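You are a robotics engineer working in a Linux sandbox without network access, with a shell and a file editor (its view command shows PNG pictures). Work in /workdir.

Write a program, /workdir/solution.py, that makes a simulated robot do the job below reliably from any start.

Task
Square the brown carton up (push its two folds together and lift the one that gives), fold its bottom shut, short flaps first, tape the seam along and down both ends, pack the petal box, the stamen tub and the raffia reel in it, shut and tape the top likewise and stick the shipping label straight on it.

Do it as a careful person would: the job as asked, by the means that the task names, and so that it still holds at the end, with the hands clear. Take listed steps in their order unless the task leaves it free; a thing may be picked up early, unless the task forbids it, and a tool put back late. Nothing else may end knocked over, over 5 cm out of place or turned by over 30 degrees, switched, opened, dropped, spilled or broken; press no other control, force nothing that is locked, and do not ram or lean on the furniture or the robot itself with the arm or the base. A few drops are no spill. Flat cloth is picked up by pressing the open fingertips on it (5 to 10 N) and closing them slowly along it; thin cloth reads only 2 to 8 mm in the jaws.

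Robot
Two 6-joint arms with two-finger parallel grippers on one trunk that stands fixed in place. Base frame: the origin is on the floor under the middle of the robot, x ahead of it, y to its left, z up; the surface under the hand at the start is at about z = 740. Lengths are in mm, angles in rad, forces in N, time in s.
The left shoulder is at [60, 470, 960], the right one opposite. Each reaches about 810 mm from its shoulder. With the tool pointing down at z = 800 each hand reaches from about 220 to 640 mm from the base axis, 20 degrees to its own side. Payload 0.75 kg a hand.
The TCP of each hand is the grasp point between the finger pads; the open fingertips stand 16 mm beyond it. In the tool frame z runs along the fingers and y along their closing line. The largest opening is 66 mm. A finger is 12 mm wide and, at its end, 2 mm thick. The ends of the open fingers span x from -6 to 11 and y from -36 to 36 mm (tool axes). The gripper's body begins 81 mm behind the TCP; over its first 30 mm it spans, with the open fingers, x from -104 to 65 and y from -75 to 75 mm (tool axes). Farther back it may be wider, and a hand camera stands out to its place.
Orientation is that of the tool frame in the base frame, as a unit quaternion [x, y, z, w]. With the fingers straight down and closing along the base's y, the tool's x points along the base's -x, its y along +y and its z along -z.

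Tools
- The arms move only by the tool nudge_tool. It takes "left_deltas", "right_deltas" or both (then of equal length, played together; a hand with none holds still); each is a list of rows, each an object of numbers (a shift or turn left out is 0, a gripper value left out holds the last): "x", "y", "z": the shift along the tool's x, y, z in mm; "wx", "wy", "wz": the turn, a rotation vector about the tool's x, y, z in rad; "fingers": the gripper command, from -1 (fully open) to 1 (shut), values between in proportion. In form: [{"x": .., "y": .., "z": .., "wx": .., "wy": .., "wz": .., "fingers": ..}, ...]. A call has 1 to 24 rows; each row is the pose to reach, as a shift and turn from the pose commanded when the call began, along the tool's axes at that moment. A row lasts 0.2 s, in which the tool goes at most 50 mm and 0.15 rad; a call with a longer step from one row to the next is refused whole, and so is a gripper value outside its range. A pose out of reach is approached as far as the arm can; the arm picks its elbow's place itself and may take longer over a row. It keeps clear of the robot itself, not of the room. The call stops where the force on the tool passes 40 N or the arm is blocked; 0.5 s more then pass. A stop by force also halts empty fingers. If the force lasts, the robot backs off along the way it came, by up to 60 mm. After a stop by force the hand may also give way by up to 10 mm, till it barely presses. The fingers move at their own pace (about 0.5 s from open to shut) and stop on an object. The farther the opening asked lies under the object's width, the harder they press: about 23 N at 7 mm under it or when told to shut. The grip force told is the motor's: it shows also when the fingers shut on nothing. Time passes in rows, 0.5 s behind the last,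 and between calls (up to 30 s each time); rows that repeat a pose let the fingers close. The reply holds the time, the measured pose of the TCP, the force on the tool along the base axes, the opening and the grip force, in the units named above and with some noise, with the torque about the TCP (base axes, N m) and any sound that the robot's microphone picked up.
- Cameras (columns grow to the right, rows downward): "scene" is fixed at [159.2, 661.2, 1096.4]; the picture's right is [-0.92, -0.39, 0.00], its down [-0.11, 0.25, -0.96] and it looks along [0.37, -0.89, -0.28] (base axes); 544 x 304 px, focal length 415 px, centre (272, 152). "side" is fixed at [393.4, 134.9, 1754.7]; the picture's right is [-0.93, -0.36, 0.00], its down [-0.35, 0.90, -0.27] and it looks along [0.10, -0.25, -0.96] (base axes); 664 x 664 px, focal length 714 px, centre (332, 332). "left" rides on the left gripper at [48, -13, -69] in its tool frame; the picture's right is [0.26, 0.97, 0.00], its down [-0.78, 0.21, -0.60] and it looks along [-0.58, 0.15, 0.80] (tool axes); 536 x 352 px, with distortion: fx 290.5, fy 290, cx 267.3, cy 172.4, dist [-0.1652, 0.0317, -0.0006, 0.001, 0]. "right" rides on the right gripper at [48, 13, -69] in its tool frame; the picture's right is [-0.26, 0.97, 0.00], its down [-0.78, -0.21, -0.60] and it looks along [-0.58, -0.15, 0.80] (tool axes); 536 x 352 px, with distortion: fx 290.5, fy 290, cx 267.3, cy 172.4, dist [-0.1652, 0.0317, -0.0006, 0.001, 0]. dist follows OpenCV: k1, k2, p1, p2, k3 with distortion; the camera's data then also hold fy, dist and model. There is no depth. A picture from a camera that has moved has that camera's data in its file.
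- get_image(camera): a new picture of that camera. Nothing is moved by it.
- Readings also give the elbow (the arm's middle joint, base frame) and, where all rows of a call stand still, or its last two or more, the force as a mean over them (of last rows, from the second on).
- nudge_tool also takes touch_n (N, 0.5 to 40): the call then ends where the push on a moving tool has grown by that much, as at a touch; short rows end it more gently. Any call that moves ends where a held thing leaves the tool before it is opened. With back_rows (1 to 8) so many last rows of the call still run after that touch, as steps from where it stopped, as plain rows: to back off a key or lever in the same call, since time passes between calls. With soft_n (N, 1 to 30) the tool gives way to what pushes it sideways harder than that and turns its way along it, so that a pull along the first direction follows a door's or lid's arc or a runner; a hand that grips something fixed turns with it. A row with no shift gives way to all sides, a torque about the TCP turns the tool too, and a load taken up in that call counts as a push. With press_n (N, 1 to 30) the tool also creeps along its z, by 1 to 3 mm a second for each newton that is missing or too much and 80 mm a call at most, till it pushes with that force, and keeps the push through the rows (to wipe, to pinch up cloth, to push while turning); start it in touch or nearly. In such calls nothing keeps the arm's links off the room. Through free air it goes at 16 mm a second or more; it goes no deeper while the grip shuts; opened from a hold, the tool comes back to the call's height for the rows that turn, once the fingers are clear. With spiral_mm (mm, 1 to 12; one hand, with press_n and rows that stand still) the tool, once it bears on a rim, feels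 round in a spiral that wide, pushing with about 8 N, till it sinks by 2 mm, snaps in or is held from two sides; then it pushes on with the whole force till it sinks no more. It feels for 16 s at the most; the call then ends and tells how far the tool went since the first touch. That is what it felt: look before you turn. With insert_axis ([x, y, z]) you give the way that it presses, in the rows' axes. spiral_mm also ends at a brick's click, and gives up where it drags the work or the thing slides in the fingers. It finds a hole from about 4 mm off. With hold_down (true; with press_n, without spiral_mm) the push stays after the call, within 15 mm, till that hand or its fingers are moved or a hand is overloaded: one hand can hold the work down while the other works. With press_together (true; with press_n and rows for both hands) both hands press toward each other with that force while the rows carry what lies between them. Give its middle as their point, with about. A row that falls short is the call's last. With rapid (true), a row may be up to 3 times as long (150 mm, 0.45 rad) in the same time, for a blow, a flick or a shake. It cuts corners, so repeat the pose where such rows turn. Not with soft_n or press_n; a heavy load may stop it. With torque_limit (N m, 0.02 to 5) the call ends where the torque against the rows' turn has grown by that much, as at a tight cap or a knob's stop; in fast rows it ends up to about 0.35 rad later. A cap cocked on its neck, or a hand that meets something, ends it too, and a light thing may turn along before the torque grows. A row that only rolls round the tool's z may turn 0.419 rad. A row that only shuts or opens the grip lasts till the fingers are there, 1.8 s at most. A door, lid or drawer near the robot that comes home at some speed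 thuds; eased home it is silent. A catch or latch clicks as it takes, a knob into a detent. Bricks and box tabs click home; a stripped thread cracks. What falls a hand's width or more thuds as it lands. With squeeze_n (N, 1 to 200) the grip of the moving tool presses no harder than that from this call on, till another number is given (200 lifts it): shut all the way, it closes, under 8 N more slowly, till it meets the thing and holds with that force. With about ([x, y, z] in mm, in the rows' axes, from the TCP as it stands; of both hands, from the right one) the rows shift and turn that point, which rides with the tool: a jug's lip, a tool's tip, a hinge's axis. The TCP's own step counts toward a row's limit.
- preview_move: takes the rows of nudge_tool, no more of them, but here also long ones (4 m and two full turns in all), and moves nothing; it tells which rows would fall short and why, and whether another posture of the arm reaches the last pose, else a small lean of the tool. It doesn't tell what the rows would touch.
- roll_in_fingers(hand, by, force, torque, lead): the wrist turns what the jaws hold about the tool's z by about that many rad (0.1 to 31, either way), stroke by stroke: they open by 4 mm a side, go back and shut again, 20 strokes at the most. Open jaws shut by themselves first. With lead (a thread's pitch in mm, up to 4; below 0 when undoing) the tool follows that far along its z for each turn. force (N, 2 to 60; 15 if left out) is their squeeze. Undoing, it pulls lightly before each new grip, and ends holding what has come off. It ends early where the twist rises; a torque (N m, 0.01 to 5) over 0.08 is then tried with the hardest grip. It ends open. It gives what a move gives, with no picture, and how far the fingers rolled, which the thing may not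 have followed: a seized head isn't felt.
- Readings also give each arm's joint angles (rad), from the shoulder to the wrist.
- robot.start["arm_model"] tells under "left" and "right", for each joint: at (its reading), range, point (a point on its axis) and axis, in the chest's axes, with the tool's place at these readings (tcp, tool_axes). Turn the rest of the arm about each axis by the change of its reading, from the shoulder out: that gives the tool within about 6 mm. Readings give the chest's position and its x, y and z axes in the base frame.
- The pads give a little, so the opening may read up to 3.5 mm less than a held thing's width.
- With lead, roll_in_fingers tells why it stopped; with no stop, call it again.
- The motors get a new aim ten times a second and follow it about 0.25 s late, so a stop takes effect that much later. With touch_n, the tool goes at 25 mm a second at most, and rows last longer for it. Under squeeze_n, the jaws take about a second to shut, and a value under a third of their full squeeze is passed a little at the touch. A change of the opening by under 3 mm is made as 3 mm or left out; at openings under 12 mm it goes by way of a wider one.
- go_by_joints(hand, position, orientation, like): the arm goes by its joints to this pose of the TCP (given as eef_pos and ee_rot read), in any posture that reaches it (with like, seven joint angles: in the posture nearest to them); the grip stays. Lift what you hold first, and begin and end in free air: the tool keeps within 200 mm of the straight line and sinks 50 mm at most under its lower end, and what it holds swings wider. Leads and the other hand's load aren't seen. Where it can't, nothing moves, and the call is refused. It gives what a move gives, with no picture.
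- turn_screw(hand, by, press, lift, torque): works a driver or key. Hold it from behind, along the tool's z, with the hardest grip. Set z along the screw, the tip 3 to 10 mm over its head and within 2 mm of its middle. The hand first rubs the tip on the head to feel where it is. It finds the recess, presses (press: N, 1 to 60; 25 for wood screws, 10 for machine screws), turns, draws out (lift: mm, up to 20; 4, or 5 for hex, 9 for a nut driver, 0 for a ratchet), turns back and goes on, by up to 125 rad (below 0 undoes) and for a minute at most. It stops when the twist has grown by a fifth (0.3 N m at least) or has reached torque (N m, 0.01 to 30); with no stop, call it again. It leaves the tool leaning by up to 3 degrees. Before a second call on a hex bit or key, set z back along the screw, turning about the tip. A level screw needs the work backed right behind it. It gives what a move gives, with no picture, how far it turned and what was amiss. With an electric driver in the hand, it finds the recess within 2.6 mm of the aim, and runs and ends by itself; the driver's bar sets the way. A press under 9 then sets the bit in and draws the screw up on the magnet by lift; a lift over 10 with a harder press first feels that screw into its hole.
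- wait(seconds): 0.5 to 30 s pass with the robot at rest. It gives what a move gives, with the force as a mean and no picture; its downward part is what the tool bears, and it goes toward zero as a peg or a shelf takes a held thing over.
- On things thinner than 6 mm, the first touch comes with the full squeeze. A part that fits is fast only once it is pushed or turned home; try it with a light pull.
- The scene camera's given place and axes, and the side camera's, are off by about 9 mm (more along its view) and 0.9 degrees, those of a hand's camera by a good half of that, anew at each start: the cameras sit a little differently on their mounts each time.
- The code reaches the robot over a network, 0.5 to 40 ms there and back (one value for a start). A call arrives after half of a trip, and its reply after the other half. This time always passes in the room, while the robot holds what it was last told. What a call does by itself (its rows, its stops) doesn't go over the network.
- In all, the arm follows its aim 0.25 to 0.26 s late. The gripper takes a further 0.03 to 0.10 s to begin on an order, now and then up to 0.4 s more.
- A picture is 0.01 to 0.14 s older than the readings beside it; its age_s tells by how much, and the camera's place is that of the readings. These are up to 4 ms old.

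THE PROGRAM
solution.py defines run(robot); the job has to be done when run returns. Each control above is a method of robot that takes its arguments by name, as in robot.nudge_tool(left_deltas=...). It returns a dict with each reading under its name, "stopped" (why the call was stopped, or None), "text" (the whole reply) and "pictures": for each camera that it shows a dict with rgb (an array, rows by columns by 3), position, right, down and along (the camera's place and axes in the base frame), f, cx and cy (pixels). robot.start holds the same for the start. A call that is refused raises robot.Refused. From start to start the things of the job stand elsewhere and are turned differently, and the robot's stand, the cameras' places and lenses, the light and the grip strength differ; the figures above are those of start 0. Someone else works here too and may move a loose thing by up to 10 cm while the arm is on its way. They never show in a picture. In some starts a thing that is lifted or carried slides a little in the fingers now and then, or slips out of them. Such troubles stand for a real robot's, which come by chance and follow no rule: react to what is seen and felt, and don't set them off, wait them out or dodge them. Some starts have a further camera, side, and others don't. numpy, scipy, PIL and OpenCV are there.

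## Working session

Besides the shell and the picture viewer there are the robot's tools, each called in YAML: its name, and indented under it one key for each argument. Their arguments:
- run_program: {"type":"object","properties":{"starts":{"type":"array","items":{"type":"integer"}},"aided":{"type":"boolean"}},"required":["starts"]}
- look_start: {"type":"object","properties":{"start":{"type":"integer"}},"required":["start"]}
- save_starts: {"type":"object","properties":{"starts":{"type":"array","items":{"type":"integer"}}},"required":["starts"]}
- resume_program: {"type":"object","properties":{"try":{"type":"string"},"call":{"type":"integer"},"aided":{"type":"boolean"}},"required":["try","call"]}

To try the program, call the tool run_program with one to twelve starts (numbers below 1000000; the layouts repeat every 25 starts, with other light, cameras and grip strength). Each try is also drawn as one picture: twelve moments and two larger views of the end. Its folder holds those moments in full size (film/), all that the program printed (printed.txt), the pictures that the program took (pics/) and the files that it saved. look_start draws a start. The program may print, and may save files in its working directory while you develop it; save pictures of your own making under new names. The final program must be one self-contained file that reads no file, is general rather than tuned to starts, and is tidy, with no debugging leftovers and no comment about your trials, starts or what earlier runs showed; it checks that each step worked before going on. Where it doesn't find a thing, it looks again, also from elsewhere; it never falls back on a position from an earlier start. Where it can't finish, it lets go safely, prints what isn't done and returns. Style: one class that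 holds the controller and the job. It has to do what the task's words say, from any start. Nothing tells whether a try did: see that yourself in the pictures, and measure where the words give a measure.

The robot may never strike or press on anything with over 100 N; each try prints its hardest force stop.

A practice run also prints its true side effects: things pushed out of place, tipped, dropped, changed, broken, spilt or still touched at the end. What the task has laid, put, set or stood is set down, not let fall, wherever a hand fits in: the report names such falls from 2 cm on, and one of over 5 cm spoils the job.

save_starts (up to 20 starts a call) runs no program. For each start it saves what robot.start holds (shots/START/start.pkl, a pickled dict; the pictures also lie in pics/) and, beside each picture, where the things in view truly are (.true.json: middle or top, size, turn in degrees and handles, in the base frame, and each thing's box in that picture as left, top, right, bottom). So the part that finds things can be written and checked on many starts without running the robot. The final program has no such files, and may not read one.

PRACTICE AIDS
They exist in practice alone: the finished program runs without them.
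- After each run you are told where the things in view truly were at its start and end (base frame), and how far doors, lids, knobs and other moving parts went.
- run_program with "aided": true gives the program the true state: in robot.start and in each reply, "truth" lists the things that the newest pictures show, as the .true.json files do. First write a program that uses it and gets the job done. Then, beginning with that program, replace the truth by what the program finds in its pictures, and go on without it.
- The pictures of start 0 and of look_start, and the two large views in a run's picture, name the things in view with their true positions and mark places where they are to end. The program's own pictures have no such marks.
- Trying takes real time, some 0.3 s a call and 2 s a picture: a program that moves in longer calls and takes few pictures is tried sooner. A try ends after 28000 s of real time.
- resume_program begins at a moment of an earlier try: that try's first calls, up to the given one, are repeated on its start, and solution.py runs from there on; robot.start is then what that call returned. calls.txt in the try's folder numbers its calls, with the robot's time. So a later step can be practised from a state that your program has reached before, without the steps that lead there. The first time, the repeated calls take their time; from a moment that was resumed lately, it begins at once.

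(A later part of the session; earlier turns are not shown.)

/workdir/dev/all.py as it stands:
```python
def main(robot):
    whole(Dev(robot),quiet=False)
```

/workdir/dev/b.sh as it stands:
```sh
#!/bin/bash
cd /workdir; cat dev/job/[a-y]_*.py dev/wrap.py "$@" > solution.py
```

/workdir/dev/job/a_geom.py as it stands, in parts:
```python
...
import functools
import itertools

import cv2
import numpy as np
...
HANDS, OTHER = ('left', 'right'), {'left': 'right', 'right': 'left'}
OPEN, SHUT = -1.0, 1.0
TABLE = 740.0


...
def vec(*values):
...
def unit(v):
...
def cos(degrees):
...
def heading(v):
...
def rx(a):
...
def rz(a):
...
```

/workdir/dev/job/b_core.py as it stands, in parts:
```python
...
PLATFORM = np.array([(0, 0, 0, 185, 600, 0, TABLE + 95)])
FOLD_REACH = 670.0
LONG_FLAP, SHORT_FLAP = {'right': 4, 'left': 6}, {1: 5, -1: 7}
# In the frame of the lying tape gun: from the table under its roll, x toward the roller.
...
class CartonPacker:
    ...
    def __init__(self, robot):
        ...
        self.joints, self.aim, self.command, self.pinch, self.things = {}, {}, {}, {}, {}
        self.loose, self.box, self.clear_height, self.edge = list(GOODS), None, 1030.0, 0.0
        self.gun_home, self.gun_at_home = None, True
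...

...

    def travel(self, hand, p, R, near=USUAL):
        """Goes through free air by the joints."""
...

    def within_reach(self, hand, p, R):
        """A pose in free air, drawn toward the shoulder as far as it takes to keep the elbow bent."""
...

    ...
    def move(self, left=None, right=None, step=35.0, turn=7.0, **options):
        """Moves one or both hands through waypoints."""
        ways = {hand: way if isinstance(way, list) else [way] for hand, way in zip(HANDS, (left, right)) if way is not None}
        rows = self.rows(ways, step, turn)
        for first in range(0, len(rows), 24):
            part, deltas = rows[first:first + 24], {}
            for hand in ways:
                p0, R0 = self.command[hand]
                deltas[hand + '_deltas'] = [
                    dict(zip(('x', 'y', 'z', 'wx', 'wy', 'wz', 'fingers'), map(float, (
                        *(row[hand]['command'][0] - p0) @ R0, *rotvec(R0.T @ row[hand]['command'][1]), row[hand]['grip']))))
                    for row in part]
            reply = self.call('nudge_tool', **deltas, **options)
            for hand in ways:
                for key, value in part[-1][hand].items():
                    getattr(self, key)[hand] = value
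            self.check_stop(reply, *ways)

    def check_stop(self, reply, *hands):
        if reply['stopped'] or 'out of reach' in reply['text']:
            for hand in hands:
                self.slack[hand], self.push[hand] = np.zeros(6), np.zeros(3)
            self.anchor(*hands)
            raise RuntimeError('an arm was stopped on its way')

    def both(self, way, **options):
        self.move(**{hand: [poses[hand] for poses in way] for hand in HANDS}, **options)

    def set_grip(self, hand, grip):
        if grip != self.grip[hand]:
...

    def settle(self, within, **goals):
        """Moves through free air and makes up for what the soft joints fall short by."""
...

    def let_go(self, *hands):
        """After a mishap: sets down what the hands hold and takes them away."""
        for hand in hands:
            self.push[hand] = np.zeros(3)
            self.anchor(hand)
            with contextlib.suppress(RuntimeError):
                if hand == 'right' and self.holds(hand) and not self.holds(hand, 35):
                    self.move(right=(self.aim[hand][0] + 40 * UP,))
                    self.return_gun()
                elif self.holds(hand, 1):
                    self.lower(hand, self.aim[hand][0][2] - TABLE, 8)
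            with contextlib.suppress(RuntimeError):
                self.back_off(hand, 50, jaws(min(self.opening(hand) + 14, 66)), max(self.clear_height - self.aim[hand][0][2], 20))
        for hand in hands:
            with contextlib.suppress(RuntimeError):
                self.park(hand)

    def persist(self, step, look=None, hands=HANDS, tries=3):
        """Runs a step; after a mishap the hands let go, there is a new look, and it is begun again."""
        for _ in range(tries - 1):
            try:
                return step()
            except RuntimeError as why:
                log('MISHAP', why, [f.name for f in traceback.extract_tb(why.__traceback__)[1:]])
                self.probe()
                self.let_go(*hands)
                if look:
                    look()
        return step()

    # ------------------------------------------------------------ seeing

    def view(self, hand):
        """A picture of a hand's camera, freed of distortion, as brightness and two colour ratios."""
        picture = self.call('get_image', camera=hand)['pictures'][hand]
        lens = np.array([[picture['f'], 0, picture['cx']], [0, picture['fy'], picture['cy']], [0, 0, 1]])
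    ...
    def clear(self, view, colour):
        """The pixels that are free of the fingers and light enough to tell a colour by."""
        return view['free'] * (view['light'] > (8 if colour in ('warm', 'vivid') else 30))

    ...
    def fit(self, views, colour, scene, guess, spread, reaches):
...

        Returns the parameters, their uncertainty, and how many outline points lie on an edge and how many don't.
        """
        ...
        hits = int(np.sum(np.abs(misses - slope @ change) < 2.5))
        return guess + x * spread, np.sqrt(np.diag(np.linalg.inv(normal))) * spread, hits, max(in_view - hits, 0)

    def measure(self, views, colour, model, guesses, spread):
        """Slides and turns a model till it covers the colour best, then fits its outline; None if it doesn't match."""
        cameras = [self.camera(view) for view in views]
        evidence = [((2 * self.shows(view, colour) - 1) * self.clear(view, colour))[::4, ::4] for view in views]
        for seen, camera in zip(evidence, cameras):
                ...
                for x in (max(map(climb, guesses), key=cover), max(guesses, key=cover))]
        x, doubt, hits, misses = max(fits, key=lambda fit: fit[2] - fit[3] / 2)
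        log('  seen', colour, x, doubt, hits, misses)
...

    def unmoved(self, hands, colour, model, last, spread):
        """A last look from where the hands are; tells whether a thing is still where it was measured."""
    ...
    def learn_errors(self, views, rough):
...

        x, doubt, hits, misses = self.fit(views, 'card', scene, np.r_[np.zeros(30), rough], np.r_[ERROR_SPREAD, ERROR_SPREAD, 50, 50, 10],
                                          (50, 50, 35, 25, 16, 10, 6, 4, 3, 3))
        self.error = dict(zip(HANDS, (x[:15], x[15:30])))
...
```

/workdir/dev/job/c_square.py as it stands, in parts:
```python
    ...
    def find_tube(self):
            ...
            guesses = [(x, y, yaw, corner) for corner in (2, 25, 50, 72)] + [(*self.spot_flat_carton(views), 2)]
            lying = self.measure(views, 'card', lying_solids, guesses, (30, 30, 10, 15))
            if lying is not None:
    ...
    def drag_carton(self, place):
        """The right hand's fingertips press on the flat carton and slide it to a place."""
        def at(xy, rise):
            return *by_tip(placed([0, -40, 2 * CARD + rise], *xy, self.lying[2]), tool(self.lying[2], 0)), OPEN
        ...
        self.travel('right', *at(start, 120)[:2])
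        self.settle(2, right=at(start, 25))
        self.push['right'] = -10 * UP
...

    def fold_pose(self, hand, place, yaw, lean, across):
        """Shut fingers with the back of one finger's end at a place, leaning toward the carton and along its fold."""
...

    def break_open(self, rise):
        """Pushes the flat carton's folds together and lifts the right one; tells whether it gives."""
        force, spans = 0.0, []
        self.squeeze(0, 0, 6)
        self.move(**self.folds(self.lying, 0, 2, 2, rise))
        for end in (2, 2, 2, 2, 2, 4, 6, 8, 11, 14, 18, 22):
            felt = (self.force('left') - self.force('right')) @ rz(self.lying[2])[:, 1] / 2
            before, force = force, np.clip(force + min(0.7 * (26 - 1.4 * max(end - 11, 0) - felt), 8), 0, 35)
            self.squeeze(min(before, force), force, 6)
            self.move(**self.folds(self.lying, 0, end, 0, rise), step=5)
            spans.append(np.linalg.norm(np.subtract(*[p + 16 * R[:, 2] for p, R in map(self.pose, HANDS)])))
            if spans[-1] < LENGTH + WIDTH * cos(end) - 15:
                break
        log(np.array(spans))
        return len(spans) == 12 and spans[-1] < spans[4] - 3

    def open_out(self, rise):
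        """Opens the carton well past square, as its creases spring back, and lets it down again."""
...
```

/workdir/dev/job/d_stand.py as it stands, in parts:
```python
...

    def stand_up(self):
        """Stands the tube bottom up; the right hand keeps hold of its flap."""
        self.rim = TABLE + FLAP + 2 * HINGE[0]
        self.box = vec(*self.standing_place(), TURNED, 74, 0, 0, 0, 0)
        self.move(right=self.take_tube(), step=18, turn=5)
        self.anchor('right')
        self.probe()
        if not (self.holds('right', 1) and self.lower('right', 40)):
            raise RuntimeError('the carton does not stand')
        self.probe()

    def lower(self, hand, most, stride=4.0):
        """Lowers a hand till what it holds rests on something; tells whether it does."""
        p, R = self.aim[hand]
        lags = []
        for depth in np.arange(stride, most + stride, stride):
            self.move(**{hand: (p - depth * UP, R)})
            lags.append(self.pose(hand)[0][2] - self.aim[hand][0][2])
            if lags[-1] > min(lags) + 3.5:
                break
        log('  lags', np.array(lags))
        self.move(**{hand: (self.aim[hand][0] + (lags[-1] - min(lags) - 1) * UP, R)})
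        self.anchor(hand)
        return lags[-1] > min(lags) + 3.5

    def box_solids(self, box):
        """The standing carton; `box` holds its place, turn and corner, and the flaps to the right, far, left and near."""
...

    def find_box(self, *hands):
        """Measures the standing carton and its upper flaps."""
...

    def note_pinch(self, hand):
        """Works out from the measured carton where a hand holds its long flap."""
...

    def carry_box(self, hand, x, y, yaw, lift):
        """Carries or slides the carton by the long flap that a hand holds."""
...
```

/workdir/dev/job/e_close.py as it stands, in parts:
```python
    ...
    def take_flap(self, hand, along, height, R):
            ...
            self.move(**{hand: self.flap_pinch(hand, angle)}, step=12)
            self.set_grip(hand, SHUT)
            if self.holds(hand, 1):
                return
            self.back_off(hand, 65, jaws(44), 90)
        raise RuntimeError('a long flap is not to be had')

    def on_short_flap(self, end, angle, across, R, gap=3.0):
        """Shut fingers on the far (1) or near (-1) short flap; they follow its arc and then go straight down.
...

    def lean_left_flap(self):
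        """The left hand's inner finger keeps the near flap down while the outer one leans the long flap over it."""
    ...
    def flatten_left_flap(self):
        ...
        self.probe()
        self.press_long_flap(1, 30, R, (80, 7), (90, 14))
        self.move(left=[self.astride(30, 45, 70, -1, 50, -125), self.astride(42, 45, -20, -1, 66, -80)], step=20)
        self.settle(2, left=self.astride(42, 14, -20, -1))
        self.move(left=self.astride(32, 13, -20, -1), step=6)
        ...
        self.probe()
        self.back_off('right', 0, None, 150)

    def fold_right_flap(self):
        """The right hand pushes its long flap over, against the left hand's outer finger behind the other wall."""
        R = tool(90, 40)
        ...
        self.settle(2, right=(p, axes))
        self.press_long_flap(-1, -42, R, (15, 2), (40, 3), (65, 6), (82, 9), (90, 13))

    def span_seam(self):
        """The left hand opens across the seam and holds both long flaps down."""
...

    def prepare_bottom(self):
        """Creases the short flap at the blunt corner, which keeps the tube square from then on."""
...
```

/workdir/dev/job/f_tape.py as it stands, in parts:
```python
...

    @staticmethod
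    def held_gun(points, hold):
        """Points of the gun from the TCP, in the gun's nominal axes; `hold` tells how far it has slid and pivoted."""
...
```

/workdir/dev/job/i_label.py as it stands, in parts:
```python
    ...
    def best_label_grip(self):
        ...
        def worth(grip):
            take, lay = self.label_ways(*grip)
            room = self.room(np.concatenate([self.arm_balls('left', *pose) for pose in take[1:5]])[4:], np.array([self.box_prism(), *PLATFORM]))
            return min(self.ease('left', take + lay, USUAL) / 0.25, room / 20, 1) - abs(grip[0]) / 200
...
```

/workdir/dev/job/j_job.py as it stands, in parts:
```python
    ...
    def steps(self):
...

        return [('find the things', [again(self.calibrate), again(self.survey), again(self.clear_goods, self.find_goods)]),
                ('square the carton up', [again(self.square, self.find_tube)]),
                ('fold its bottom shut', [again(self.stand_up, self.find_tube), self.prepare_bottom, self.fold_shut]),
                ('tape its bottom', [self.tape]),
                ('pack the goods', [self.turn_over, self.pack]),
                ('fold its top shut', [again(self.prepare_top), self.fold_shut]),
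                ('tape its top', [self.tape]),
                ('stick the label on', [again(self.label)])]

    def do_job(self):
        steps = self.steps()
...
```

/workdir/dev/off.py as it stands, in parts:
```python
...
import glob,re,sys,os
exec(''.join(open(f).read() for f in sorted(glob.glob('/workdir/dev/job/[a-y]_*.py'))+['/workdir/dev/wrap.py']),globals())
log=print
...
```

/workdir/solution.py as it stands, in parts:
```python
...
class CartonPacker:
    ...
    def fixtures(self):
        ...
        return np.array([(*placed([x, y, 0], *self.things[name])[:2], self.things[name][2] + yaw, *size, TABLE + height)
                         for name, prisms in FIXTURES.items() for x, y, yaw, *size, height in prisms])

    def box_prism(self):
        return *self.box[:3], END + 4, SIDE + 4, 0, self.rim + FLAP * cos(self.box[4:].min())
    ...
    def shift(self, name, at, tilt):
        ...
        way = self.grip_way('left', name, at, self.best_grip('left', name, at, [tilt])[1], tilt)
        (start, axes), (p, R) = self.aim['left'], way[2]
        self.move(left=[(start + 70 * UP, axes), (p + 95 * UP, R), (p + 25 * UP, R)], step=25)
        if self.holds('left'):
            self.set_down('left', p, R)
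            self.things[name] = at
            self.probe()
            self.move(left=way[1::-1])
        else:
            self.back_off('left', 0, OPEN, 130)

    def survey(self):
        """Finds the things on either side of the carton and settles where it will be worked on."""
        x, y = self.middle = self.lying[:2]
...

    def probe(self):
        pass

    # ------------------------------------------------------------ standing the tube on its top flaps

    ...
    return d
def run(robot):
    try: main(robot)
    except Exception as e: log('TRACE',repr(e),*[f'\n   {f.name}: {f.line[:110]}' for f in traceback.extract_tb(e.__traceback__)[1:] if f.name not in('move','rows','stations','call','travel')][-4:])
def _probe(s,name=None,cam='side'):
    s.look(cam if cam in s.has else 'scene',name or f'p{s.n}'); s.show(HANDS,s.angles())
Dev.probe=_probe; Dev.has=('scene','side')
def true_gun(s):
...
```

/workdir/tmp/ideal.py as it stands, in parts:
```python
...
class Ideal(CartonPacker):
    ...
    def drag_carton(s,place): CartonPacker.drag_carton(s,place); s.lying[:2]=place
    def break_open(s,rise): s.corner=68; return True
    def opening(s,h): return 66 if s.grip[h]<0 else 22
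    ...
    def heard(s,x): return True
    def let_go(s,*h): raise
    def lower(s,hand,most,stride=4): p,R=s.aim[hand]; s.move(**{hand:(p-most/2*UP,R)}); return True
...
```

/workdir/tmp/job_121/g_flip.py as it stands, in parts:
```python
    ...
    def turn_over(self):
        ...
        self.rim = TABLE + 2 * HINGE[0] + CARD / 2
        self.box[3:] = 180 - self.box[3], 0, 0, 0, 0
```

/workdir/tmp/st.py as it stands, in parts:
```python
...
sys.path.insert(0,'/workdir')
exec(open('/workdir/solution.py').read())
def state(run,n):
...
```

```bash
cd /workdir; cp -r dev/job tmp/job_122; cat tmp/ed.py; cat > tmp/e1.py <<'E'
exec(open('/workdir/tmp/ed.py').read())
A,B,C,Q,D,E,F,G,H,L,J=[f'/workdir/dev/job/{n}.py' for n in 'a_geom b_core c_goods c_square d_stand e_close f_tape g_flip h_pack i_label j_job'.split()]
def sub(f,a,b):
    s=open(f).read(); assert s.count(a)==1,(f,a,s.count(a)); open(f,'w').write(s.replace(a,b))
def between(f,a,b,new):
    s=open(f).read(); assert s.count(a)==1,(f,a,s.count(a)); i=s.index(a); j=s.index(b,i) if b else len(s); open(f,'w').write(s[:i]+new+s[j:])
E
cat > tmp/e2.py <<'E'
exec(open('/workdir/tmp/e1.py').read())
sub(A,"import itertools\n","import itertools\nimport re\n")
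sub(A,"OPEN, SHUT = -1.0, 1.0\n","OPEN, SHUT = -1.0, 1.0\nFIRM, GENTLE = 200.0, 15.0\n")
sub(B,"self.loose, self.box, self.clear_height, self.edge = list(GOODS), None, 1030.0, 0.0","self.loose, self.lying, self.box, self.edge = list(GOODS), np.zeros(4), None, 0.0")
sub(B,"FOLD_REACH = 670.0\n","FOLD_REACH, CLEAR_HEIGHT = 670.0, 1030.0\n")
for f in (B,C,H):
    s=open(f).read(); open(f,'w').write(s.replace('self.clear_height','CLEAR_HEIGHT'))
between(B,"    def travel(self","    def within_reach",'''    def detour(self, hand, goal):
        """Joint stations to a goal; the arm rears on its way if the hand would pass close over something."""
        start, prisms = self.joints[hand], self.prisms()

        def room(q):
            p, R = self.place_of(hand, q)
            load = [(*(p + 15 * R[:, 2]), 35)] * self.holds(hand)
            return self.room(np.vstack([self.arm_balls(hand, p, R), *load]), prisms)

        enough = min(30, room(start) - 3, room(goal) - 3)
        for rear in (0, 0.15, 0.3, 0.45):
            middle = (start + goal) / 2 - vec(0, rear, 0, 0, 0, 0)
            if min(map(room, np.r_[np.linspace(start, middle, 7), np.linspace(middle, goal, 7)])) >= enough:
                break
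        return [middle, goal] if rear else [goal]

    def travel(self, hand, p, R, near=USUAL):
        """Goes through free air by the joints."""
        goal = self.solve(hand, p, R, near)
        if goal is None:
            raise RuntimeError(f'a place is out of the {hand} arm\\'s reach')
        for q in self.detour(hand, goal):
            slack = np.clip((q - self.joints[hand]) / 0.004, -1, 1)
            asked = self.order(hand, q, slack)
            place, axes = forward(hand, asked)
            reply = self.call('go_by_joints', hand=hand, position=place.tolist(), like=np.insert(asked, 2, 0).tolist(),
                              orientation=Rotation.from_matrix(axes).as_quat().tolist())
            self.joints[hand], self.aim[hand], self.command[hand], self.slack[hand] = q, self.place_of(hand, q), (place, axes), slack
            self.check_stop(reply, hand)

''')
between(B,"        rows = self.rows(ways, step, turn)\n","    def check_stop",'''        rows = self.rows(ways, step, turn)
        while rows:
            deltas = {}
            for hand in ways:
                p0, R0 = self.command[hand]
                deltas[hand + '_deltas'] = [
                    dict(zip(('x', 'y', 'z', 'wx', 'wy', 'wz', 'fingers'), map(float, (
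                        *(row[hand]['command'][0] - p0) @ R0, *rotvec(R0.T @ row[hand]['command'][1]), row[hand]['grip']))))
                    for row in rows[:24]]
            reply = self.call('nudge_tool', **deltas, **options)
            parted = re.search(r'row (\\d+) \\((\\w+) hand\\): the held thing left', reply['text'])
            harmless = parted and rows[int(parted[1]) - 1][parted[2]]['grip'] != SHUT
            done = max(int(parted[1]) - 1, 1) if harmless else 24
            for hand in ways:
                for key, value in rows[:done][-1][hand].items():
                    getattr(self, key)[hand] = value
                if harmless:
                    self.command[hand] = forward(hand, self.read_joints(hand))
            if not harmless:
                self.check_stop(reply, *ways)
            del rows[:done]

''')
sub(B,'''"""Moves one or both hands through waypoints."""''','''"""Moves one or both hands through waypoints; a thing that parts from fingers that aren't shut is no reason to stop."""''')
between(B,"    def set_grip","    def settle",'''    def set_grip(self, hand, grip, squeeze=FIRM):
        if grip != self.grip[hand]:
            self.move(**{hand: [(None, None, grip)] * 3}, squeeze_n=squeeze)

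''')
between(B,"    def let_go","    # ------------------------------------------------------------ seeing",'''    def let_go(self, *hands):
        """After a mishap: sets down what the hands hold and takes them away."""
        for hand in hands:
            self.push[hand] = np.zeros(3)
            self.anchor(hand)
            with contextlib.suppress(RuntimeError):
                if hand == 'right' and self.holds(hand) and not self.holds(hand, 35):
                    self.move(right=(self.aim[hand][0] + 40 * UP,))
                    self.return_gun()
                elif self.holds(hand, 1):
                    self.lower(hand, self.aim[hand][0][2] - TABLE, 8)
            with contextlib.suppress(RuntimeError):
                self.back_off(hand, 75, jaws(min(self.opening(hand) + 30, 66)), max(CLEAR_HEIGHT - self.aim[hand][0][2], 20))
        for hand in hands:
            with contextlib.suppress(RuntimeError):
                self.park(hand)

    def recover(self, why, *hands):
        print(f'Trying again because {why}.')
        log('MISHAP', why, [f.name for f in traceback.extract_tb(why.__traceback__)[1:]])
        self.probe()
        self.let_go(*hands)

    def persist(self, step, look=None, tries=3):
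        """Runs a step; after a mishap the hands let go, there is a new look, and it is begun again."""
        for _ in range(tries - 1):
            try:
                return step()
            except RuntimeError as why:
                self.recover(why, *HANDS)
                if look:
                    look()
        return step()

''')
sub(B,"(8 if colour in ('warm', 'vivid') else 30)","(30 if colour in ('white', 'pink', 'table') else 8)")
# goods
sub(C,"for name, prisms in FIXTURES.items() for x, y, yaw, *size, height in prisms])","for name in self.things for x, y, yaw, *size, height in FIXTURES.get(name, ())])")
between(C,"    def box_prism","    @staticmethod\n    def room",'''    def carton_prisms(self):
        """A prism round the carton, unless it is flat."""
        if self.lying is None:
            return [(*self.box[:3], END + 4, SIDE + 4, 0, self.rim + FLAP * cos(self.box[4:].min()))]
        middle, _ = lying_pose(*self.lying)
        return [(*middle[:2], self.lying[2], HINGE[0] + FLAP, END + SIDE * cos(self.lying[3]), 0, 2 * middle[2] - TABLE)] * int(self.lying[3] > 20)

    def prisms(self, without=None):
        """What stands about, and last the table: rows of place, turn, half length, half width, rounding and top."""
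        goods = [(*at, *THINGS[name][2][:3], TABLE + THINGS[name][2][3]) for name, at in self.things.items() if name in self.loose and name != without]
        return np.array([*goods, *self.carton_prisms(), *self.fixtures(), *PLATFORM, (0, 0, 0, 999, 999, 0, TABLE - 10)])

''')
sub(L,"np.array([self.box_prism(), *PLATFORM])","np.array([*self.carton_prisms(), *PLATFORM])")
sub(C,'''            self.set_grip(hand, SHUT)
            self.move(**{hand: (p + 25 * UP, R)}, step=10)
            self.probe()
            if self.holds(hand):
                return azimuth, tilt
        self.move(**{hand: [(None, None, OPEN)] * 3 + way[1::-1]})
''','''            self.set_grip(hand, SHUT, GENTLE)
            self.move(**{hand: (p + 25 * UP, R)}, step=10)
            self.probe()
            if self.holds(hand):
                return azimuth, tilt
        self.set_grip(hand, OPEN)
        self.move(**{hand: way[1::-1]})
''')
between(C,"        (start, axes), (p, R) = self.aim['left'], way[2]\n","    def survey",'''        (start, axes), (p, R) = self.aim['left'], way[2]
        self.move(left=(start + 70 * UP - 20 * axes[:, 2], axes), step=25)
        self.travel('left', p + 95 * UP - 20 * R[:, 2], R)
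        self.move(left=(p + 25 * UP, R), step=25)
        if not self.holds('left'):
            raise RuntimeError(f'the {name} slipped out of the fingers')
        self.set_down('left', p, R)
        self.things[name] = at
        self.probe()
        self.move(left=way[1::-1])

''')
# squaring
between(Q,"        def at(xy, rise):","        self.settle(2, right=at(start, 25))",'''        def at(xy, rise, lean=None):
            spot = placed([0, -40, 2 * CARD + rise], *xy, self.lying[2])
            return *by_tip(spot, tool(azimuth, tilt if lean is None else lean)), OPEN

        start = self.lying[:2]
        azimuth = np.clip(heading(start - SHOULDER['right'][:2]), self.lying[2] - 45, self.lying[2] + 45)
        tilt = next((lean for lean in (0, 15, 30) if self.ease('right', [at(start, 120, lean), at(start, 0, lean), at(place, 0, lean)], USUAL) > 0.05), 45)
        self.travel('right', *at(start, 120)[:2])
''')
between(Q,"    def break_open","            spans.append",'''    def break_open(self, rise):
        """Pushes the flat carton's folds together and lifts the right one; tells whether it gives.

        The left fingertips stay down on the table, under the crease's middle, where they can't catch in it.
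        """
        def poses(end, back):
            return {**self.folds(self.lying, 0, end, back, rise), 'left': self.folds(self.lying, 0, end, back, -3)['left']}

        force, spans = 0.0, []
        self.squeeze(0, 0, 6)
        self.move(**poses(2, 2))
        for end in (2, 2, 2, 2, 2, 4, 6, 8, 11, 14, 18, 22):
            felt = (self.force('left') - self.force('right')) @ rz(self.lying[2])[:, 1] / 2
            before, force = force, np.clip(force + min(0.7 * (26 - 1.4 * max(end - 11, 0) - felt), 8), 0, 35)
            self.squeeze(min(before, force), force, 6)
            self.move(**poses(end, 0), step=5)
''')
E
python3 tmp/e2.py && echo ok; sed -n 1,200p tmp/ideal.py | head -120
```

```text
def sub(p,a,b,n=1):
    p='/workdir/dev/job/'+p.removesuffix('.py')+'.py'; s=open(p).read(); assert a in s,(p,a); open(p,'w').write(s.replace(a,b) if n==0 else s.replace(a,b,n))
def between(p,a,b,new):
    p='/workdir/dev/job/'+p.removesuffix('.py')+'.py'; s=open(p).read(); i=s.index(a); j=s.index(b,i) if b else len(s); open(p,'w').write(s[:i]+new+s[j:])
ok
"""kinematic dry run of the whole job with ideal sight: reach and room per step"""
exec(open('/workdir/dev/off.py').read())
import time
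L=pickle.load(open('/workdir/tmp/layouts.pkl','rb')); EDGE={0:346,1:254,5:298,16:250,2:258,3:346,4:250}
START=pickle.load(open('/workdir/shots/9/start.pkl','rb'))
log=lambda *a:None
class Bot:
    class Refused(Exception): pass
    start={k:v for k,v in START.items() if k!='pictures'}
class Ideal(CartonPacker):
    def __init__(s,k,seed=0,edge=None):
        CartonPacker.__init__(s,Bot); s.rng=np.random.default_rng(seed); s.noise=1.0*(seed>0); s.rec=[]; s.anchor=lambda *a:None; s.reading.update(text='heard: rip snap',stopped=None)
        T=L[k]; xc,yc=T['brown carton']['centre'][:2]; s.lying=vec(xc,yc,wrap(T['brown carton']['yaw']+90),2); s.edge=edge or EDGE.get(k,350 if xc>495 else 300 if xc>450 else 250)
        s.true={n:vec(*T[n]['centre'][:2],wrap(T[n]['yaw'],180)) for n in GOODS}; s.true['label']=vec(*T['shipping label']['centre'][:2],T['shipping label']['yaw']+90)
        g=GUNS[k]; s.true['tape gun']=vec(*g)
        for h in HANDS: s.error[h]=s.noise*ERROR_SPREAD*s.rng.normal(size=15)*0.7
    def call(s,name,**kw): return s.reading
    def pose(s,h): return s.aim[h] if h in s.aim else CartonPacker.pose(s,h)
    def calibrate(s): s.park(*HANDS)
    def view(s,h): return None
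    def sight(s,name,views,radius):
        if name in s.true: s.things[name]=s.true.pop(name)
        return True
    def spot_flat_carton(s,v): return s.lying[:3]
    def measure(s,views,colour,model,guesses,spread):
        g=np.array(guesses,float,ndmin=2)[0].copy()
        if model is lying_solids: g[3]=s.corner; g[:3]+=s.noise*s.rng.normal(size=3)*(3,3,1)
        elif colour=='card': g[:3]+=s.noise*s.rng.uniform(-1,1,3)*(7,7,2.5)
        return g
    corner=2
    def gprobe(s): pass
    def drag_carton(s,place): CartonPacker.drag_carton(s,place); s.lying[:2]=place
    def break_open(s,rise): s.corner=68; return True
    def opening(s,h): return 66 if s.grip[h]<0 else 22
    def holds(s,h,t=0): return True
    def persist(s,step,*a,**k): return step()
    def heard(s,x): return True
    def let_go(s,*h): raise
    def lower(s,hand,most,stride=4): p,R=s.aim[hand]; s.move(**{hand:(p-most/2*UP,R)}); return True
    def note(s,h,q):
        f=sys._getframe(2)
        while f.f_code.co_name in('move','both','settle','travel','rows','set_grip','back_off','look_from','park','<listcomp>','roll_to'): f=f.f_back
        s.rec.append((f.f_code.co_name,h,q))
    def travel(s,h,*a,**k): CartonPacker.travel(s,h,*a,**k); s.note(h,s.joints[h])
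    def rows(s,*a):
        rows=CartonPacker.rows(s,*a)
        for r in rows:
            for h,st in r.items(): s.note(h,st['joints'])
        return rows
    def report(s,limit=0.065):
        worst={}
        for f,h,q in s.rec:
            r=q-s.error[h][:6]; m={'elbow':q[2]-0.35,'limit':min((r-LOWEST).min(),(HIGHEST-r).min()),'wrist':abs(q[4])}
            for kind,v in m.items():
                if v<limit: worst[f,h[0],kind]=min(v,worst.get((f,h[0],kind),9))
        s.rec=[]; return worst
GUNS={}
for k in range(25):
    ts=[t for n in (k,k+25) for f in glob.glob(f'/workdir/shots/{n}/pics/*.true.json') for t in (lambda j:j if isinstance(j,list) else j.get('things',[]))(__import__('json').load(open(f))) if t['name']=='red tape gun']
    xc,yc=L[k]['brown carton']['centre'][:2]
    GUNS[k]=(*(vec(*ts[0]['centre'][:2])+rz(ts[0]['yaw'])[:2,:2]@(44,14.7)),ts[0]['yaw']) if ts else (xc+110,yc-400,0)
GUNS.update({0:(672,-559,-13),1:(626,-611,0),7:(514,-539,-7)})
def play(k,seed=0,edge=None,first=0,last=99):
    d=Ideal(k,seed,edge); o=[]
    for n,step in enumerate(f for _,fs in d.steps() for f in fs):
        if n>last: break
        try: step()
        except RuntimeError as e:
            o.append(f'{n}:FAIL '+'>'.join(f.name for f in traceback.extract_tb(e.__traceback__)[1:] if f.name not in('move','rows','stations'))+' '+str(e)[-17:]); break
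        finally: o+=[f'{n}:{f}.{h}.{kind}={v:.2f}' for (f,h,kind),v in d.report().items()]
    return d,o
if __name__=='__main__':
    for k in (map(int,sys.argv[2:]) if sys.argv[2:] else range(25)):
        d,o=play(k,int(sys.argv[1])); print(k,I(d.work),I(GUNS[k]),*o)
```

```bash
cd /workdir; cat > tmp/e2.py <<'E'
exec(open('/workdir/tmp/e1.py').read())
between(Q,"        def at(xy, rise, lean=None):","    def fold_pose",'''        def way(tilt):
            R = tool(np.clip(heading(start - SHOULDER['right'][:2]), yaw - 45, yaw + 45), tilt)
            return [(*by_tip(placed([0, -40, 2 * CARD + rise], *xy, yaw), R), OPEN) for xy, rise in ((start, 120), (start, 25), (start, 0), (place, 0))]

        start, yaw = self.lying[:2], self.lying[2]
        (high, near, down, there), posture = self.easiest('right', map(way, (0, 15, 30, 45)), 0.1)
        self.travel('right', *high[:2], posture)
        self.settle(2, right=near)
        self.push['right'] = -10 * UP
        self.move(right=down, step=6)
        self.push['right'] = np.r_[6 * unit(place - start), -10]
        self.move(right=there, step=8)
        self.back_off('right', 0, None, 120)

''')
between(B,"    def measure(self","        cameras = [self.camera(view) for view in views]\n        evidence",'''    def match(self, views, colour, model, guesses, spread):
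        """Slides and turns a model till it covers the colour best, then fits its outline."""
''')
between(B,"        x, doubt, hits, misses = max(fits","    def unmoved",'''        x, hits, misses = max(fits, key=lambda fit: fit[1] - fit[2] / 2)
        log('  seen', colour, x, hits, misses)
        return x, hits, misses

    def measure(self, views, colour, model, guesses, spread, least=0.6):
        """The parameters of a model that matches the views; None if its outline has under `least` hits for a miss."""
        x, hits, misses = self.match(views, colour, model, guesses, spread)
        return x if hits > least * misses and hits > 15 else None

''')
sub(B,"Returns the parameters, their uncertainty, and how many","Returns the parameters, and how many")
sub(B,"return guess + x * spread, np.sqrt(np.diag(np.linalg.inv(normal))) * spread, hits,","return guess + x * spread, hits,")
sub(B,'''        x, doubt, hits, misses = self.fit(views, 'card', scene, np.r_[np.zeros(30), rough], np.r_[ERROR_SPREAD, ERROR_SPREAD, 50, 50, 10],
                                          (50''','''        x, hits, misses = self.fit(views, 'card', scene, np.r_[np.zeros(30), rough], np.r_[ERROR_SPREAD, ERROR_SPREAD, 50, 50, 10],
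                                   (50''')
sub(Q,"guesses, (30, 30, 10, 15))","guesses, (30, 30, 10, 15), 1.1)")
between(D,"    def stand_up","    def lower",'''    def stand_up(self):
        """Stands the tube bottom up, unless a mishap has left it so; the right hand keeps hold of its flap."""
        if self.lying is None:
            return
        self.box = vec(*self.standing_place(), TURNED, 74, 0, 0, 0, 0)
        self.move(right=self.take_tube(), step=18, turn=5)
        self.anchor('right')
        self.probe()
        if not (self.holds('right', 1) and self.lower('right', 40)):
            raise RuntimeError('the carton does not stand')
        self.lying = None
        self.probe()

    def find_fallen_tube(self):
        """Finds the tube, lying or standing, after it has got away from the hand."""
        target = (lying_pose(*self.lying)[0] + vec(*self.standing_place(), TABLE + 100)) / 2
        views = [self.look_from(hand, target + 1.15 * place, target) for hand in HANDS for place in BOX_VIEWS[hand]]
        self.park(*HANDS)
        grid, share = self.plan_view(views, 'card', TABLE + 90)
        inside = (np.nan_to_num(share) > 0.85) & (np.linalg.norm(grid - target[:2], axis=-1) < 300)
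        middle = grid[inside].mean(0) if inside.any() else target[:2]
        lying = self.match(views, 'card', lying_solids, [(*(middle + 30 * rz(yaw)[:2, 1]), yaw, 70) for yaw in range(-75, 76, 25)], (30, 30, 10, 10))
        standing = self.match(views, 'card', self.box_solids, [(*middle, yaw, 72, 0, 0, 0, 0) for yaw in range(-50, 121, 20)], (25, 25, 8, 10, 3, 3, 3, 3))
        self.lying, self.box = (lying[0] if lying[1] - lying[2] > standing[1] - standing[2] else None), standing[0]

''')
between(D,"    def find_box","    def note_pinch",'''    def find_box(self, hand):
        """Measures the standing carton and its upper flaps; if it isn't there, looks again from farther off."""
        middle, guesses = vec(*self.box[:2], self.rim - 30), [self.box]
        stiff = self.rim < TABLE + FLAP + HINGE[0] or self.box[4:].min() > 85
        spread = np.r_[25, 25, 8, 2 if stiff else 10, np.where(self.box[4:] > 85, 0.5, 12)]
        for away in (np.eye(3), 1.15 * rz(20), 1.15 * rz(-20)):
            views = [self.look_from(hand, middle + away @ place, middle) for place in BOX_VIEWS[hand]]
            box = self.measure(views, 'card', self.box_solids, guesses, spread, 1.1)
            if box is not None:
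                self.box = box
                return
            guesses = [self.box + np.r_[0, 0, turn, np.zeros(5)] for turn in range(-80, 81, 20)]
        raise RuntimeError('the carton is not to be found')

''')
sub(B,"self.loose, self.lying, self.box, self.edge = list(GOODS), np.zeros(4), None, 0.0","self.loose, self.edge = list(GOODS), 0.0\n        self.lying, self.box, self.rim = np.zeros(4), None, TABLE + FLAP + 2 * HINGE[0]")
between(D,"    def carry_box","","""    def carry_box(self, place, yaw):
        \"\"\"The right hand brings the carton to a place by its long flap and keeps hold; open below, it is lifted.\"\"\"
        if not self.holds('right', 1):
            self.take_flap('right', 10, 58, tool(0, 15))
        start, way, lift = self.box[:3].copy(), [], 22 * (self.rim > TABLE + FLAP + HINGE[0])
        if np.linalg.norm(start[:2] - place) < 20 and abs(start[2] - yaw) < 6:
            return
        for share in np.linspace(0, 1, 7):
            self.box[:3] = start + share * (vec(*place, yaw) - start)
            p, R, _ = self.flap_pinch('right', self.box[LONG_FLAP['right']])
            way.append((p + lift * UP, R))
        self.move(right=way, step=15, turn=5)
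        self.anchor('right')
        if lift:
            self.lower('right', 30)
        self.note_pinch()
""")
between(D,"    def note_pinch","    def carry_box",'''    def note_pinch(self):
        """Measures the carton and works out where the right hand holds its long flap."""
        if not self.holds('right', 1):
            raise RuntimeError('the carton slipped out of the fingers')
        self.find_box('left')
        p, R = self.aim['right']
        origin, turn, _ = self.on_box(self.hinge('right'), rx(-self.box[LONG_FLAP['right']]))
        self.pinch['right'] = (p - origin) @ turn, turn.T @ R
        log('  pinch', self.pinch['right'][0], np.degrees(rotvec(self.pinch['right'][1] @ DOWN.T)))
        self.probe()

''')
between(E,"    def prepare_bottom","",'''    def stiffen(self):
        """Creases the short flap at the blunt corner, which keeps the tube square from then on."""
        if not self.holds('right', 1):
            self.carry_box(self.standing_place(), TURNED)
        else:
            self.note_pinch()
        self.square_frame('right')
        self.crease(1, -66, tool(230, 58))
        self.box[3] = 80
        self.note_pinch()

    def fold_shut(self):
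        """Folds the short flaps and then the long ones; the left hand ends holding the seam down."""
        self.carry_box(self.work, SEAM)
        self.square_frame('right')
        self.crease(-1, -58, tool(-35, 48))
        self.take_flap('left', -88, 62, tool(0, 62))
        self.box[LONG_FLAP['right']] = -3
        self.back_off('right', 70, jaws(30), 60)
        self.square_frame('left')
        self.hold_far_flap()
        self.lean_left_flap()
        self.flatten_left_flap()
        self.fold_right_flap()
        self.span_seam()
        self.probe()
''')
sub(E,'''        self.press_long_flap(1, 30, R, (80, 7), (90, 14))
''','''        self.press_long_flap(1, 30, R, (80, 7), (90, 14))
        self.check_flat('right')
''')
sub(E,'''(82, 9), (90, 13))
''','''(82, 9), (90, 13))
        self.check_flat('right')
''')
sub(E,'''        self.back_off('right', 0, None, 150)
        self.box[4:] = 90
''','''        self.back_off('right', 0, None, 150)
        self.check_flat('left')
        self.box[4:] = 90
''')
sub(E,"    def lean_left_flap",'''    def check_flat(self, hand):
        if self.pose(hand)[0][2] > self.aim[hand][0][2] + 12:
            raise RuntimeError('a long flap does not go down')

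    def lean_left_flap''')
sub(F,'''                log('MISHAP', why, [f.name for f in traceback.extract_tb(why.__traceback__)[1:]])
                self.gprobe()
                self.let_go('right')
''','''                self.recover(why, 'right')
''')
sub(F,'''                log('MISHAP', why, [f.name for f in traceback.extract_tb(why.__traceback__)[1:]])
                self.let_go(*HANDS)
''','''                self.recover(why, *HANDS)
''')
sub(G,"        self.box[3:] = 180 - self.box[3], 0, 0, 0, 0\n","        self.box[3:] = 90, 0, 0, 0, 0\n")
between(J,"        return [('find the things'","    def do_job",'''        return [('find the things', [again(self.calibrate), again(self.survey), again(self.clear_goods, self.find_goods)]),
                ('square the carton up', [again(self.square, self.find_tube)]),
                ('fold its bottom shut', [again(self.stand_up, self.find_fallen_tube), again(self.stiffen), again(self.fold_shut)]),
                ('tape its bottom', [self.tape]),
                ('pack the goods', [self.turn_over, self.pack]),
                ('fold its top shut', [again(self.fold_shut)]),
                ('tape its top', [self.tape]),
                ('stick the label on', [again(self.label)])]

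''')
E
python3 tmp/e2.py && echo ok; grep -n 'find_box\|note_pinch\|carry_box\|self.rim =' dev/job/*.py
```

```text
ok
dev/job/b_core.py:58:        self.lying, self.box, self.rim = np.zeros(4), None, TABLE + FLAP + 2 * HINGE[0]
dev/job/d_stand.py:96:    def find_box(self, hand):
dev/job/d_stand.py:110:    def note_pinch(self):
dev/job/d_stand.py:114:        self.find_box('left')
dev/job/d_stand.py:121:    def carry_box(self, place, yaw):
dev/job/d_stand.py:136:        self.note_pinch()
dev/job/e_close.py:31:            self.find_box(hand)
dev/job/e_close.py:169:            self.carry_box(self.standing_place(), TURNED)
dev/job/e_close.py:171:            self.note_pinch()
dev/job/e_close.py:175:        self.note_pinch()
dev/job/e_close.py:179:        self.carry_box(self.work, SEAM)
dev/job/f_tape.py:185:            self.find_box('right')
dev/job/f_tape.py:198:        self.find_box('right')
dev/job/f_tape.py:207:        self.find_box('right')
dev/job/g_flip.py:36:        self.rim = TABLE + 2 * HINGE[0] + CARD / 2
dev/job/h_pack.py:53:            self.find_box('right')
```

```bash
cd /workdir; python3 - <<'E'
s=open('tmp/ideal.py').read()
s=s.replace("def measure(s,views,colour,model,guesses,spread):","def measure(s,views,colour,model,guesses,spread,least=0):")
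s=s.replace("    def holds(s,h,t=0): return True\n","""    held=None
    def holds(s,h,t=15): return s.grip[h]==SHUT and (s.held or {}).get(h,0)>t
    def set_grip(s,h,g,q=200):
        CartonPacker.set_grip(s,h,g,q); f=sys._getframe(1).f_code.co_name; s.held=s.held or {}
        s.held[h]=0 if g!=SHUT else 48 if f=='pick' else 22 if f=='take_gun' else 2.5
    def detour(s,h,g):
        r=CartonPacker.detour(s,h,g)
        if len(r)>1:
            f=sys._getframe(3); names=[]
            while f and len(names)<3: names.append(f.f_code.co_name); f=f.f_back
            s.det.append(f"{'<'.join(names[:2])}:{(s.joints[h][1]+g[1])/2-r[0][1]:.2f}")
        return r
    det=[]
""")
s=s.replace("        for r in rows:\n","        for r in rows:\n            for h,st in r.items():\n                if st['grip']!=SHUT and s.held: s.held[h]=0\n")
s=s.replace("print(k,I(d.work),I(GUNS[k]),*o)","print(k,I(d.work),I(GUNS[k]),*o,'DET',*sorted(set(d.det))); d.det.clear()")
open('tmp/ideal.py','w').write(s)
E
time python3 tmp/ideal.py 1 | cut -c1-330
```

```text
0 446,-135 672,-559,-13 DET hover<press_short_flap:0.15 pick<stow:0.15 shift<clear_goods:0.15 shift<pack_next:0.15 shove<place_box:0.15
1 410,-135 626,-611,0 DET pick<stow:0.15 shove<place_box:0.15
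2 410,-135 545,-615,0 DET pick<stow:0.15 shove<place_box:0.15
3 446,-135 604,-555,0 DET hover<press_short_flap:0.15 pick<stow:0.15 shove<place_box:0.15
4 410,-135 591,-591,0 DET pick<stow:0.15 shove<place_box:0.15
5 410,-135 562,-616,-14 DET pick<stow:0.15 shift<clear_goods:0.15 shove<place_box:0.15
6 450,-135 609,-599,0 DET hover<press_short_flap:0.15 pick<stow:0.15 shove<place_box:0.15
7 410,-135 514,-539,-7 DET pick<stow:0.15 shove<place_box:0.15
8 410,-135 505,-596,0 DET pick<stow:0.15 shove<place_box:0.15
9 410,-135 543,-436,0 DET shove<place_box:0.15
10 410,-135 554,-504,0 DET pick<stow:0.15 shove<place_box:0.15
11 450,-135 626,-450,0 DET hover<press_short_flap:0.15 pick<stow:0.15 shove<place_box:0.15
12 410,-135 586,-481,0 DET pick<stow:0.15 shift<clear_goods:0.15 shift<pack_next:0.15 shove<place_box:0.15
13 410,-135 594,-489,0 DET pick<stow:0.15 shove<place_box:0.15
14 410,-135 557,-556,0 DET pick<stow:0.15 shove<place_box:0.15
15 450,-135 610,-605,0 DET hover<press_short_flap:0.15 pick<stow:0.15 shove<place_box:0.15
16 410,-135 513,-609,0 DET pick<stow:0.15 shove<place_box:0.15
17 450,-135 617,-546,0 DET hover<press_short_flap:0.15 pick<stow:0.15 shift<pack_next:0.15 shove<place_box:0.15
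18 410,-135 498,-618,0 DET pick<stow:0.15 shove<place_box:0.15
19 410,-135 495,-565,0 DET pick<stow:0.15 shove<place_box:0.15
20 410,-135 599,-601,0 DET pick<stow:0.15 shove<place_box:0.15
21 410,-135 509,-542,10 DET pick<stow:0.15 shove<place_box:0.15
22 410,-135 504,-404,0 DET shove<place_box:0.15
23 450,-135 641,-594,0 DET hover<press_short_flap:0.15 pick<stow:0.15 shift<clear_goods:0.15 shift<pack_next:0.15 shove<place_box:0.15
24 410,-135 545,-507,0 DET pick<stow:0.15 shove<place_box:0.15
real	1m39.752s
user	1m39.687s
sys	0m0.087s
```

```bash
cd /workdir; cat > tmp/t5.py <<'E'
exec(open('/workdir/dev/off.py').read())
log=lambda *a:out.append(a)
for run in sorted(glob.glob('/workdir/runs/122_*')):
    run=run.split('/')[-1]
    ns=sorted(int(re.findall(r'view(\d+)',f)[0]) for f in glob.glob(f'/workdir/runs/{run}/view*.pkl'))
    end=int(re.search(r'== 0 calibrate \[(\d+)\]',open(f'/workdir/runs/{run}/out.txt').read())[1])
    d,V=load(run,[n for n in ns if n<end]); res=[]
    old=pickle.load(open(f'/workdir/runs/{run}/state{end}.pkl','rb')); d.table_tone=old['table_tone']
    d.error={h:np.zeros(15) for h in HANDS}; out=[]
    rough=d.spot_flat_carton(V[:2]); d.learn_errors(V,rough); d.find_edge(V)
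    def tcp(e,h): return forward(h,vec(0.8,0.5,1.5,0,1,0)+e[:6])[0]+e[6:9]
    print(run,np.round(d.lying-old['lying'],1),d.edge-old['edge'],out[0][2:],*[np.round(tcp(d.error[h],h)-tcp(old['error'][h],h),1) for h in HANDS])
E
python3 tmp/t5.py; grep -h calibrated runs/122*/out.txt
```

```text
122_start100 [ 0.1 -0.3  0.   0. ] 0.0 (1850, np.int64(271)) [ 0.   0.1 -0.1] [ 0.1 -0.3  0. ]
122_start101 [-0.2 -0.1  0.   0. ] 0.0 (1908, np.int64(206)) [-0.1  0.  -0. ] [-0.1 -0.1 -0.5]
122_start103 [-0.8 -0.2 -0.1  0. ] 0.0 (2057, np.int64(80)) [-0.2  0.2 -0.1] [-0.7 -0.4 -0.2]
122_start105 [ 0.1 -0.2  0.   0. ] 0.0 (1581, np.int64(405)) [0.1 0.1 0. ] [-0.  -0.1  0.4]
122_start107 [ 0.1 -0.1 -0.   0. ] 0.0 (2066, np.int64(114)) [ 0.1 -0.1  0. ] [ 0.1 -0.  -0. ]
122_start112 [-0.3 -0.3 -0.   0. ] 0.0 (2157, np.int64(31)) [-0.3 -0.3  0. ] [ 0.1 -0.1 -0.9]
122_start117 [-0.  -0.2  0.   0. ] 0.0 (2031, np.int64(59)) [-0.   0.1 -0. ] [-0.  -0.2  0. ]
122_start123 [-0.2 -0.2 -0.   0. ] 0.0 (2069, np.int64(38)) [-0.   0.3  0. ] [-0.3 -0.4  0. ]
calibrated [ 509.9 -193.8  -12.5    2. ] 1789 275
calibrated [ 388.1 -126.3   17.     2. ] 1826 256
calibrated [ 526.7 -165.9   -0.3    2. ] 1863 192
calibrated [ 429.5 -281.7   26.8    2. ] 1529 345
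calibrated [ 454.9 -182.     0.2    2. ] 2048 114
calibrated [477.5 -79.2  11.1   2. ] 2052 115
calibrated [ 500.2 -149.5   -6.5    2. ] 2000 59
calibrated [ 534.3 -192.1   -4.5    2. ] 1862 223
```

```bash
cd /workdir; cat > dev/final.py <<'E'
"""builds the final program: the job without logs and probes"""
import glob,re,sys
src=''.join(open(f).read() for f in sorted(glob.glob('/workdir/dev/job/[a-y]_*.py')))
src=src.replace("\n    def probe(self):\n        pass\n","")
src=re.sub(r"^ *(log\(.*\)|self\.g?probe\(\))\n","",src,flags=re.M)
src=src.rstrip('\n')+'\n\n\ndef run(robot):\n    CartonPacker(robot).do_job()\n'
assert not re.search(r'\blog\(|probe|traceback',src.replace('np.log(','')),re.findall(r'.*(?:\blog\(|probe|traceback).*',src)
compile(src,'solution.py','exec')
open(sys.argv[1] if sys.argv[1:] else '/workdir/solution.py','w').write(src)
E
python3 dev/final.py tmp/final_try.py; wc tmp/final_try.py; python3 -m pyflakes tmp/final_try.py 2>&1 | head; bash dev/b.sh dev/all.py; python3 -c "
import py_compile; py_compile.compile('solution.py')"
```

```text
 1880 12111 97050 tmp/final_try.py
python3.13: No module named pyflakes
```

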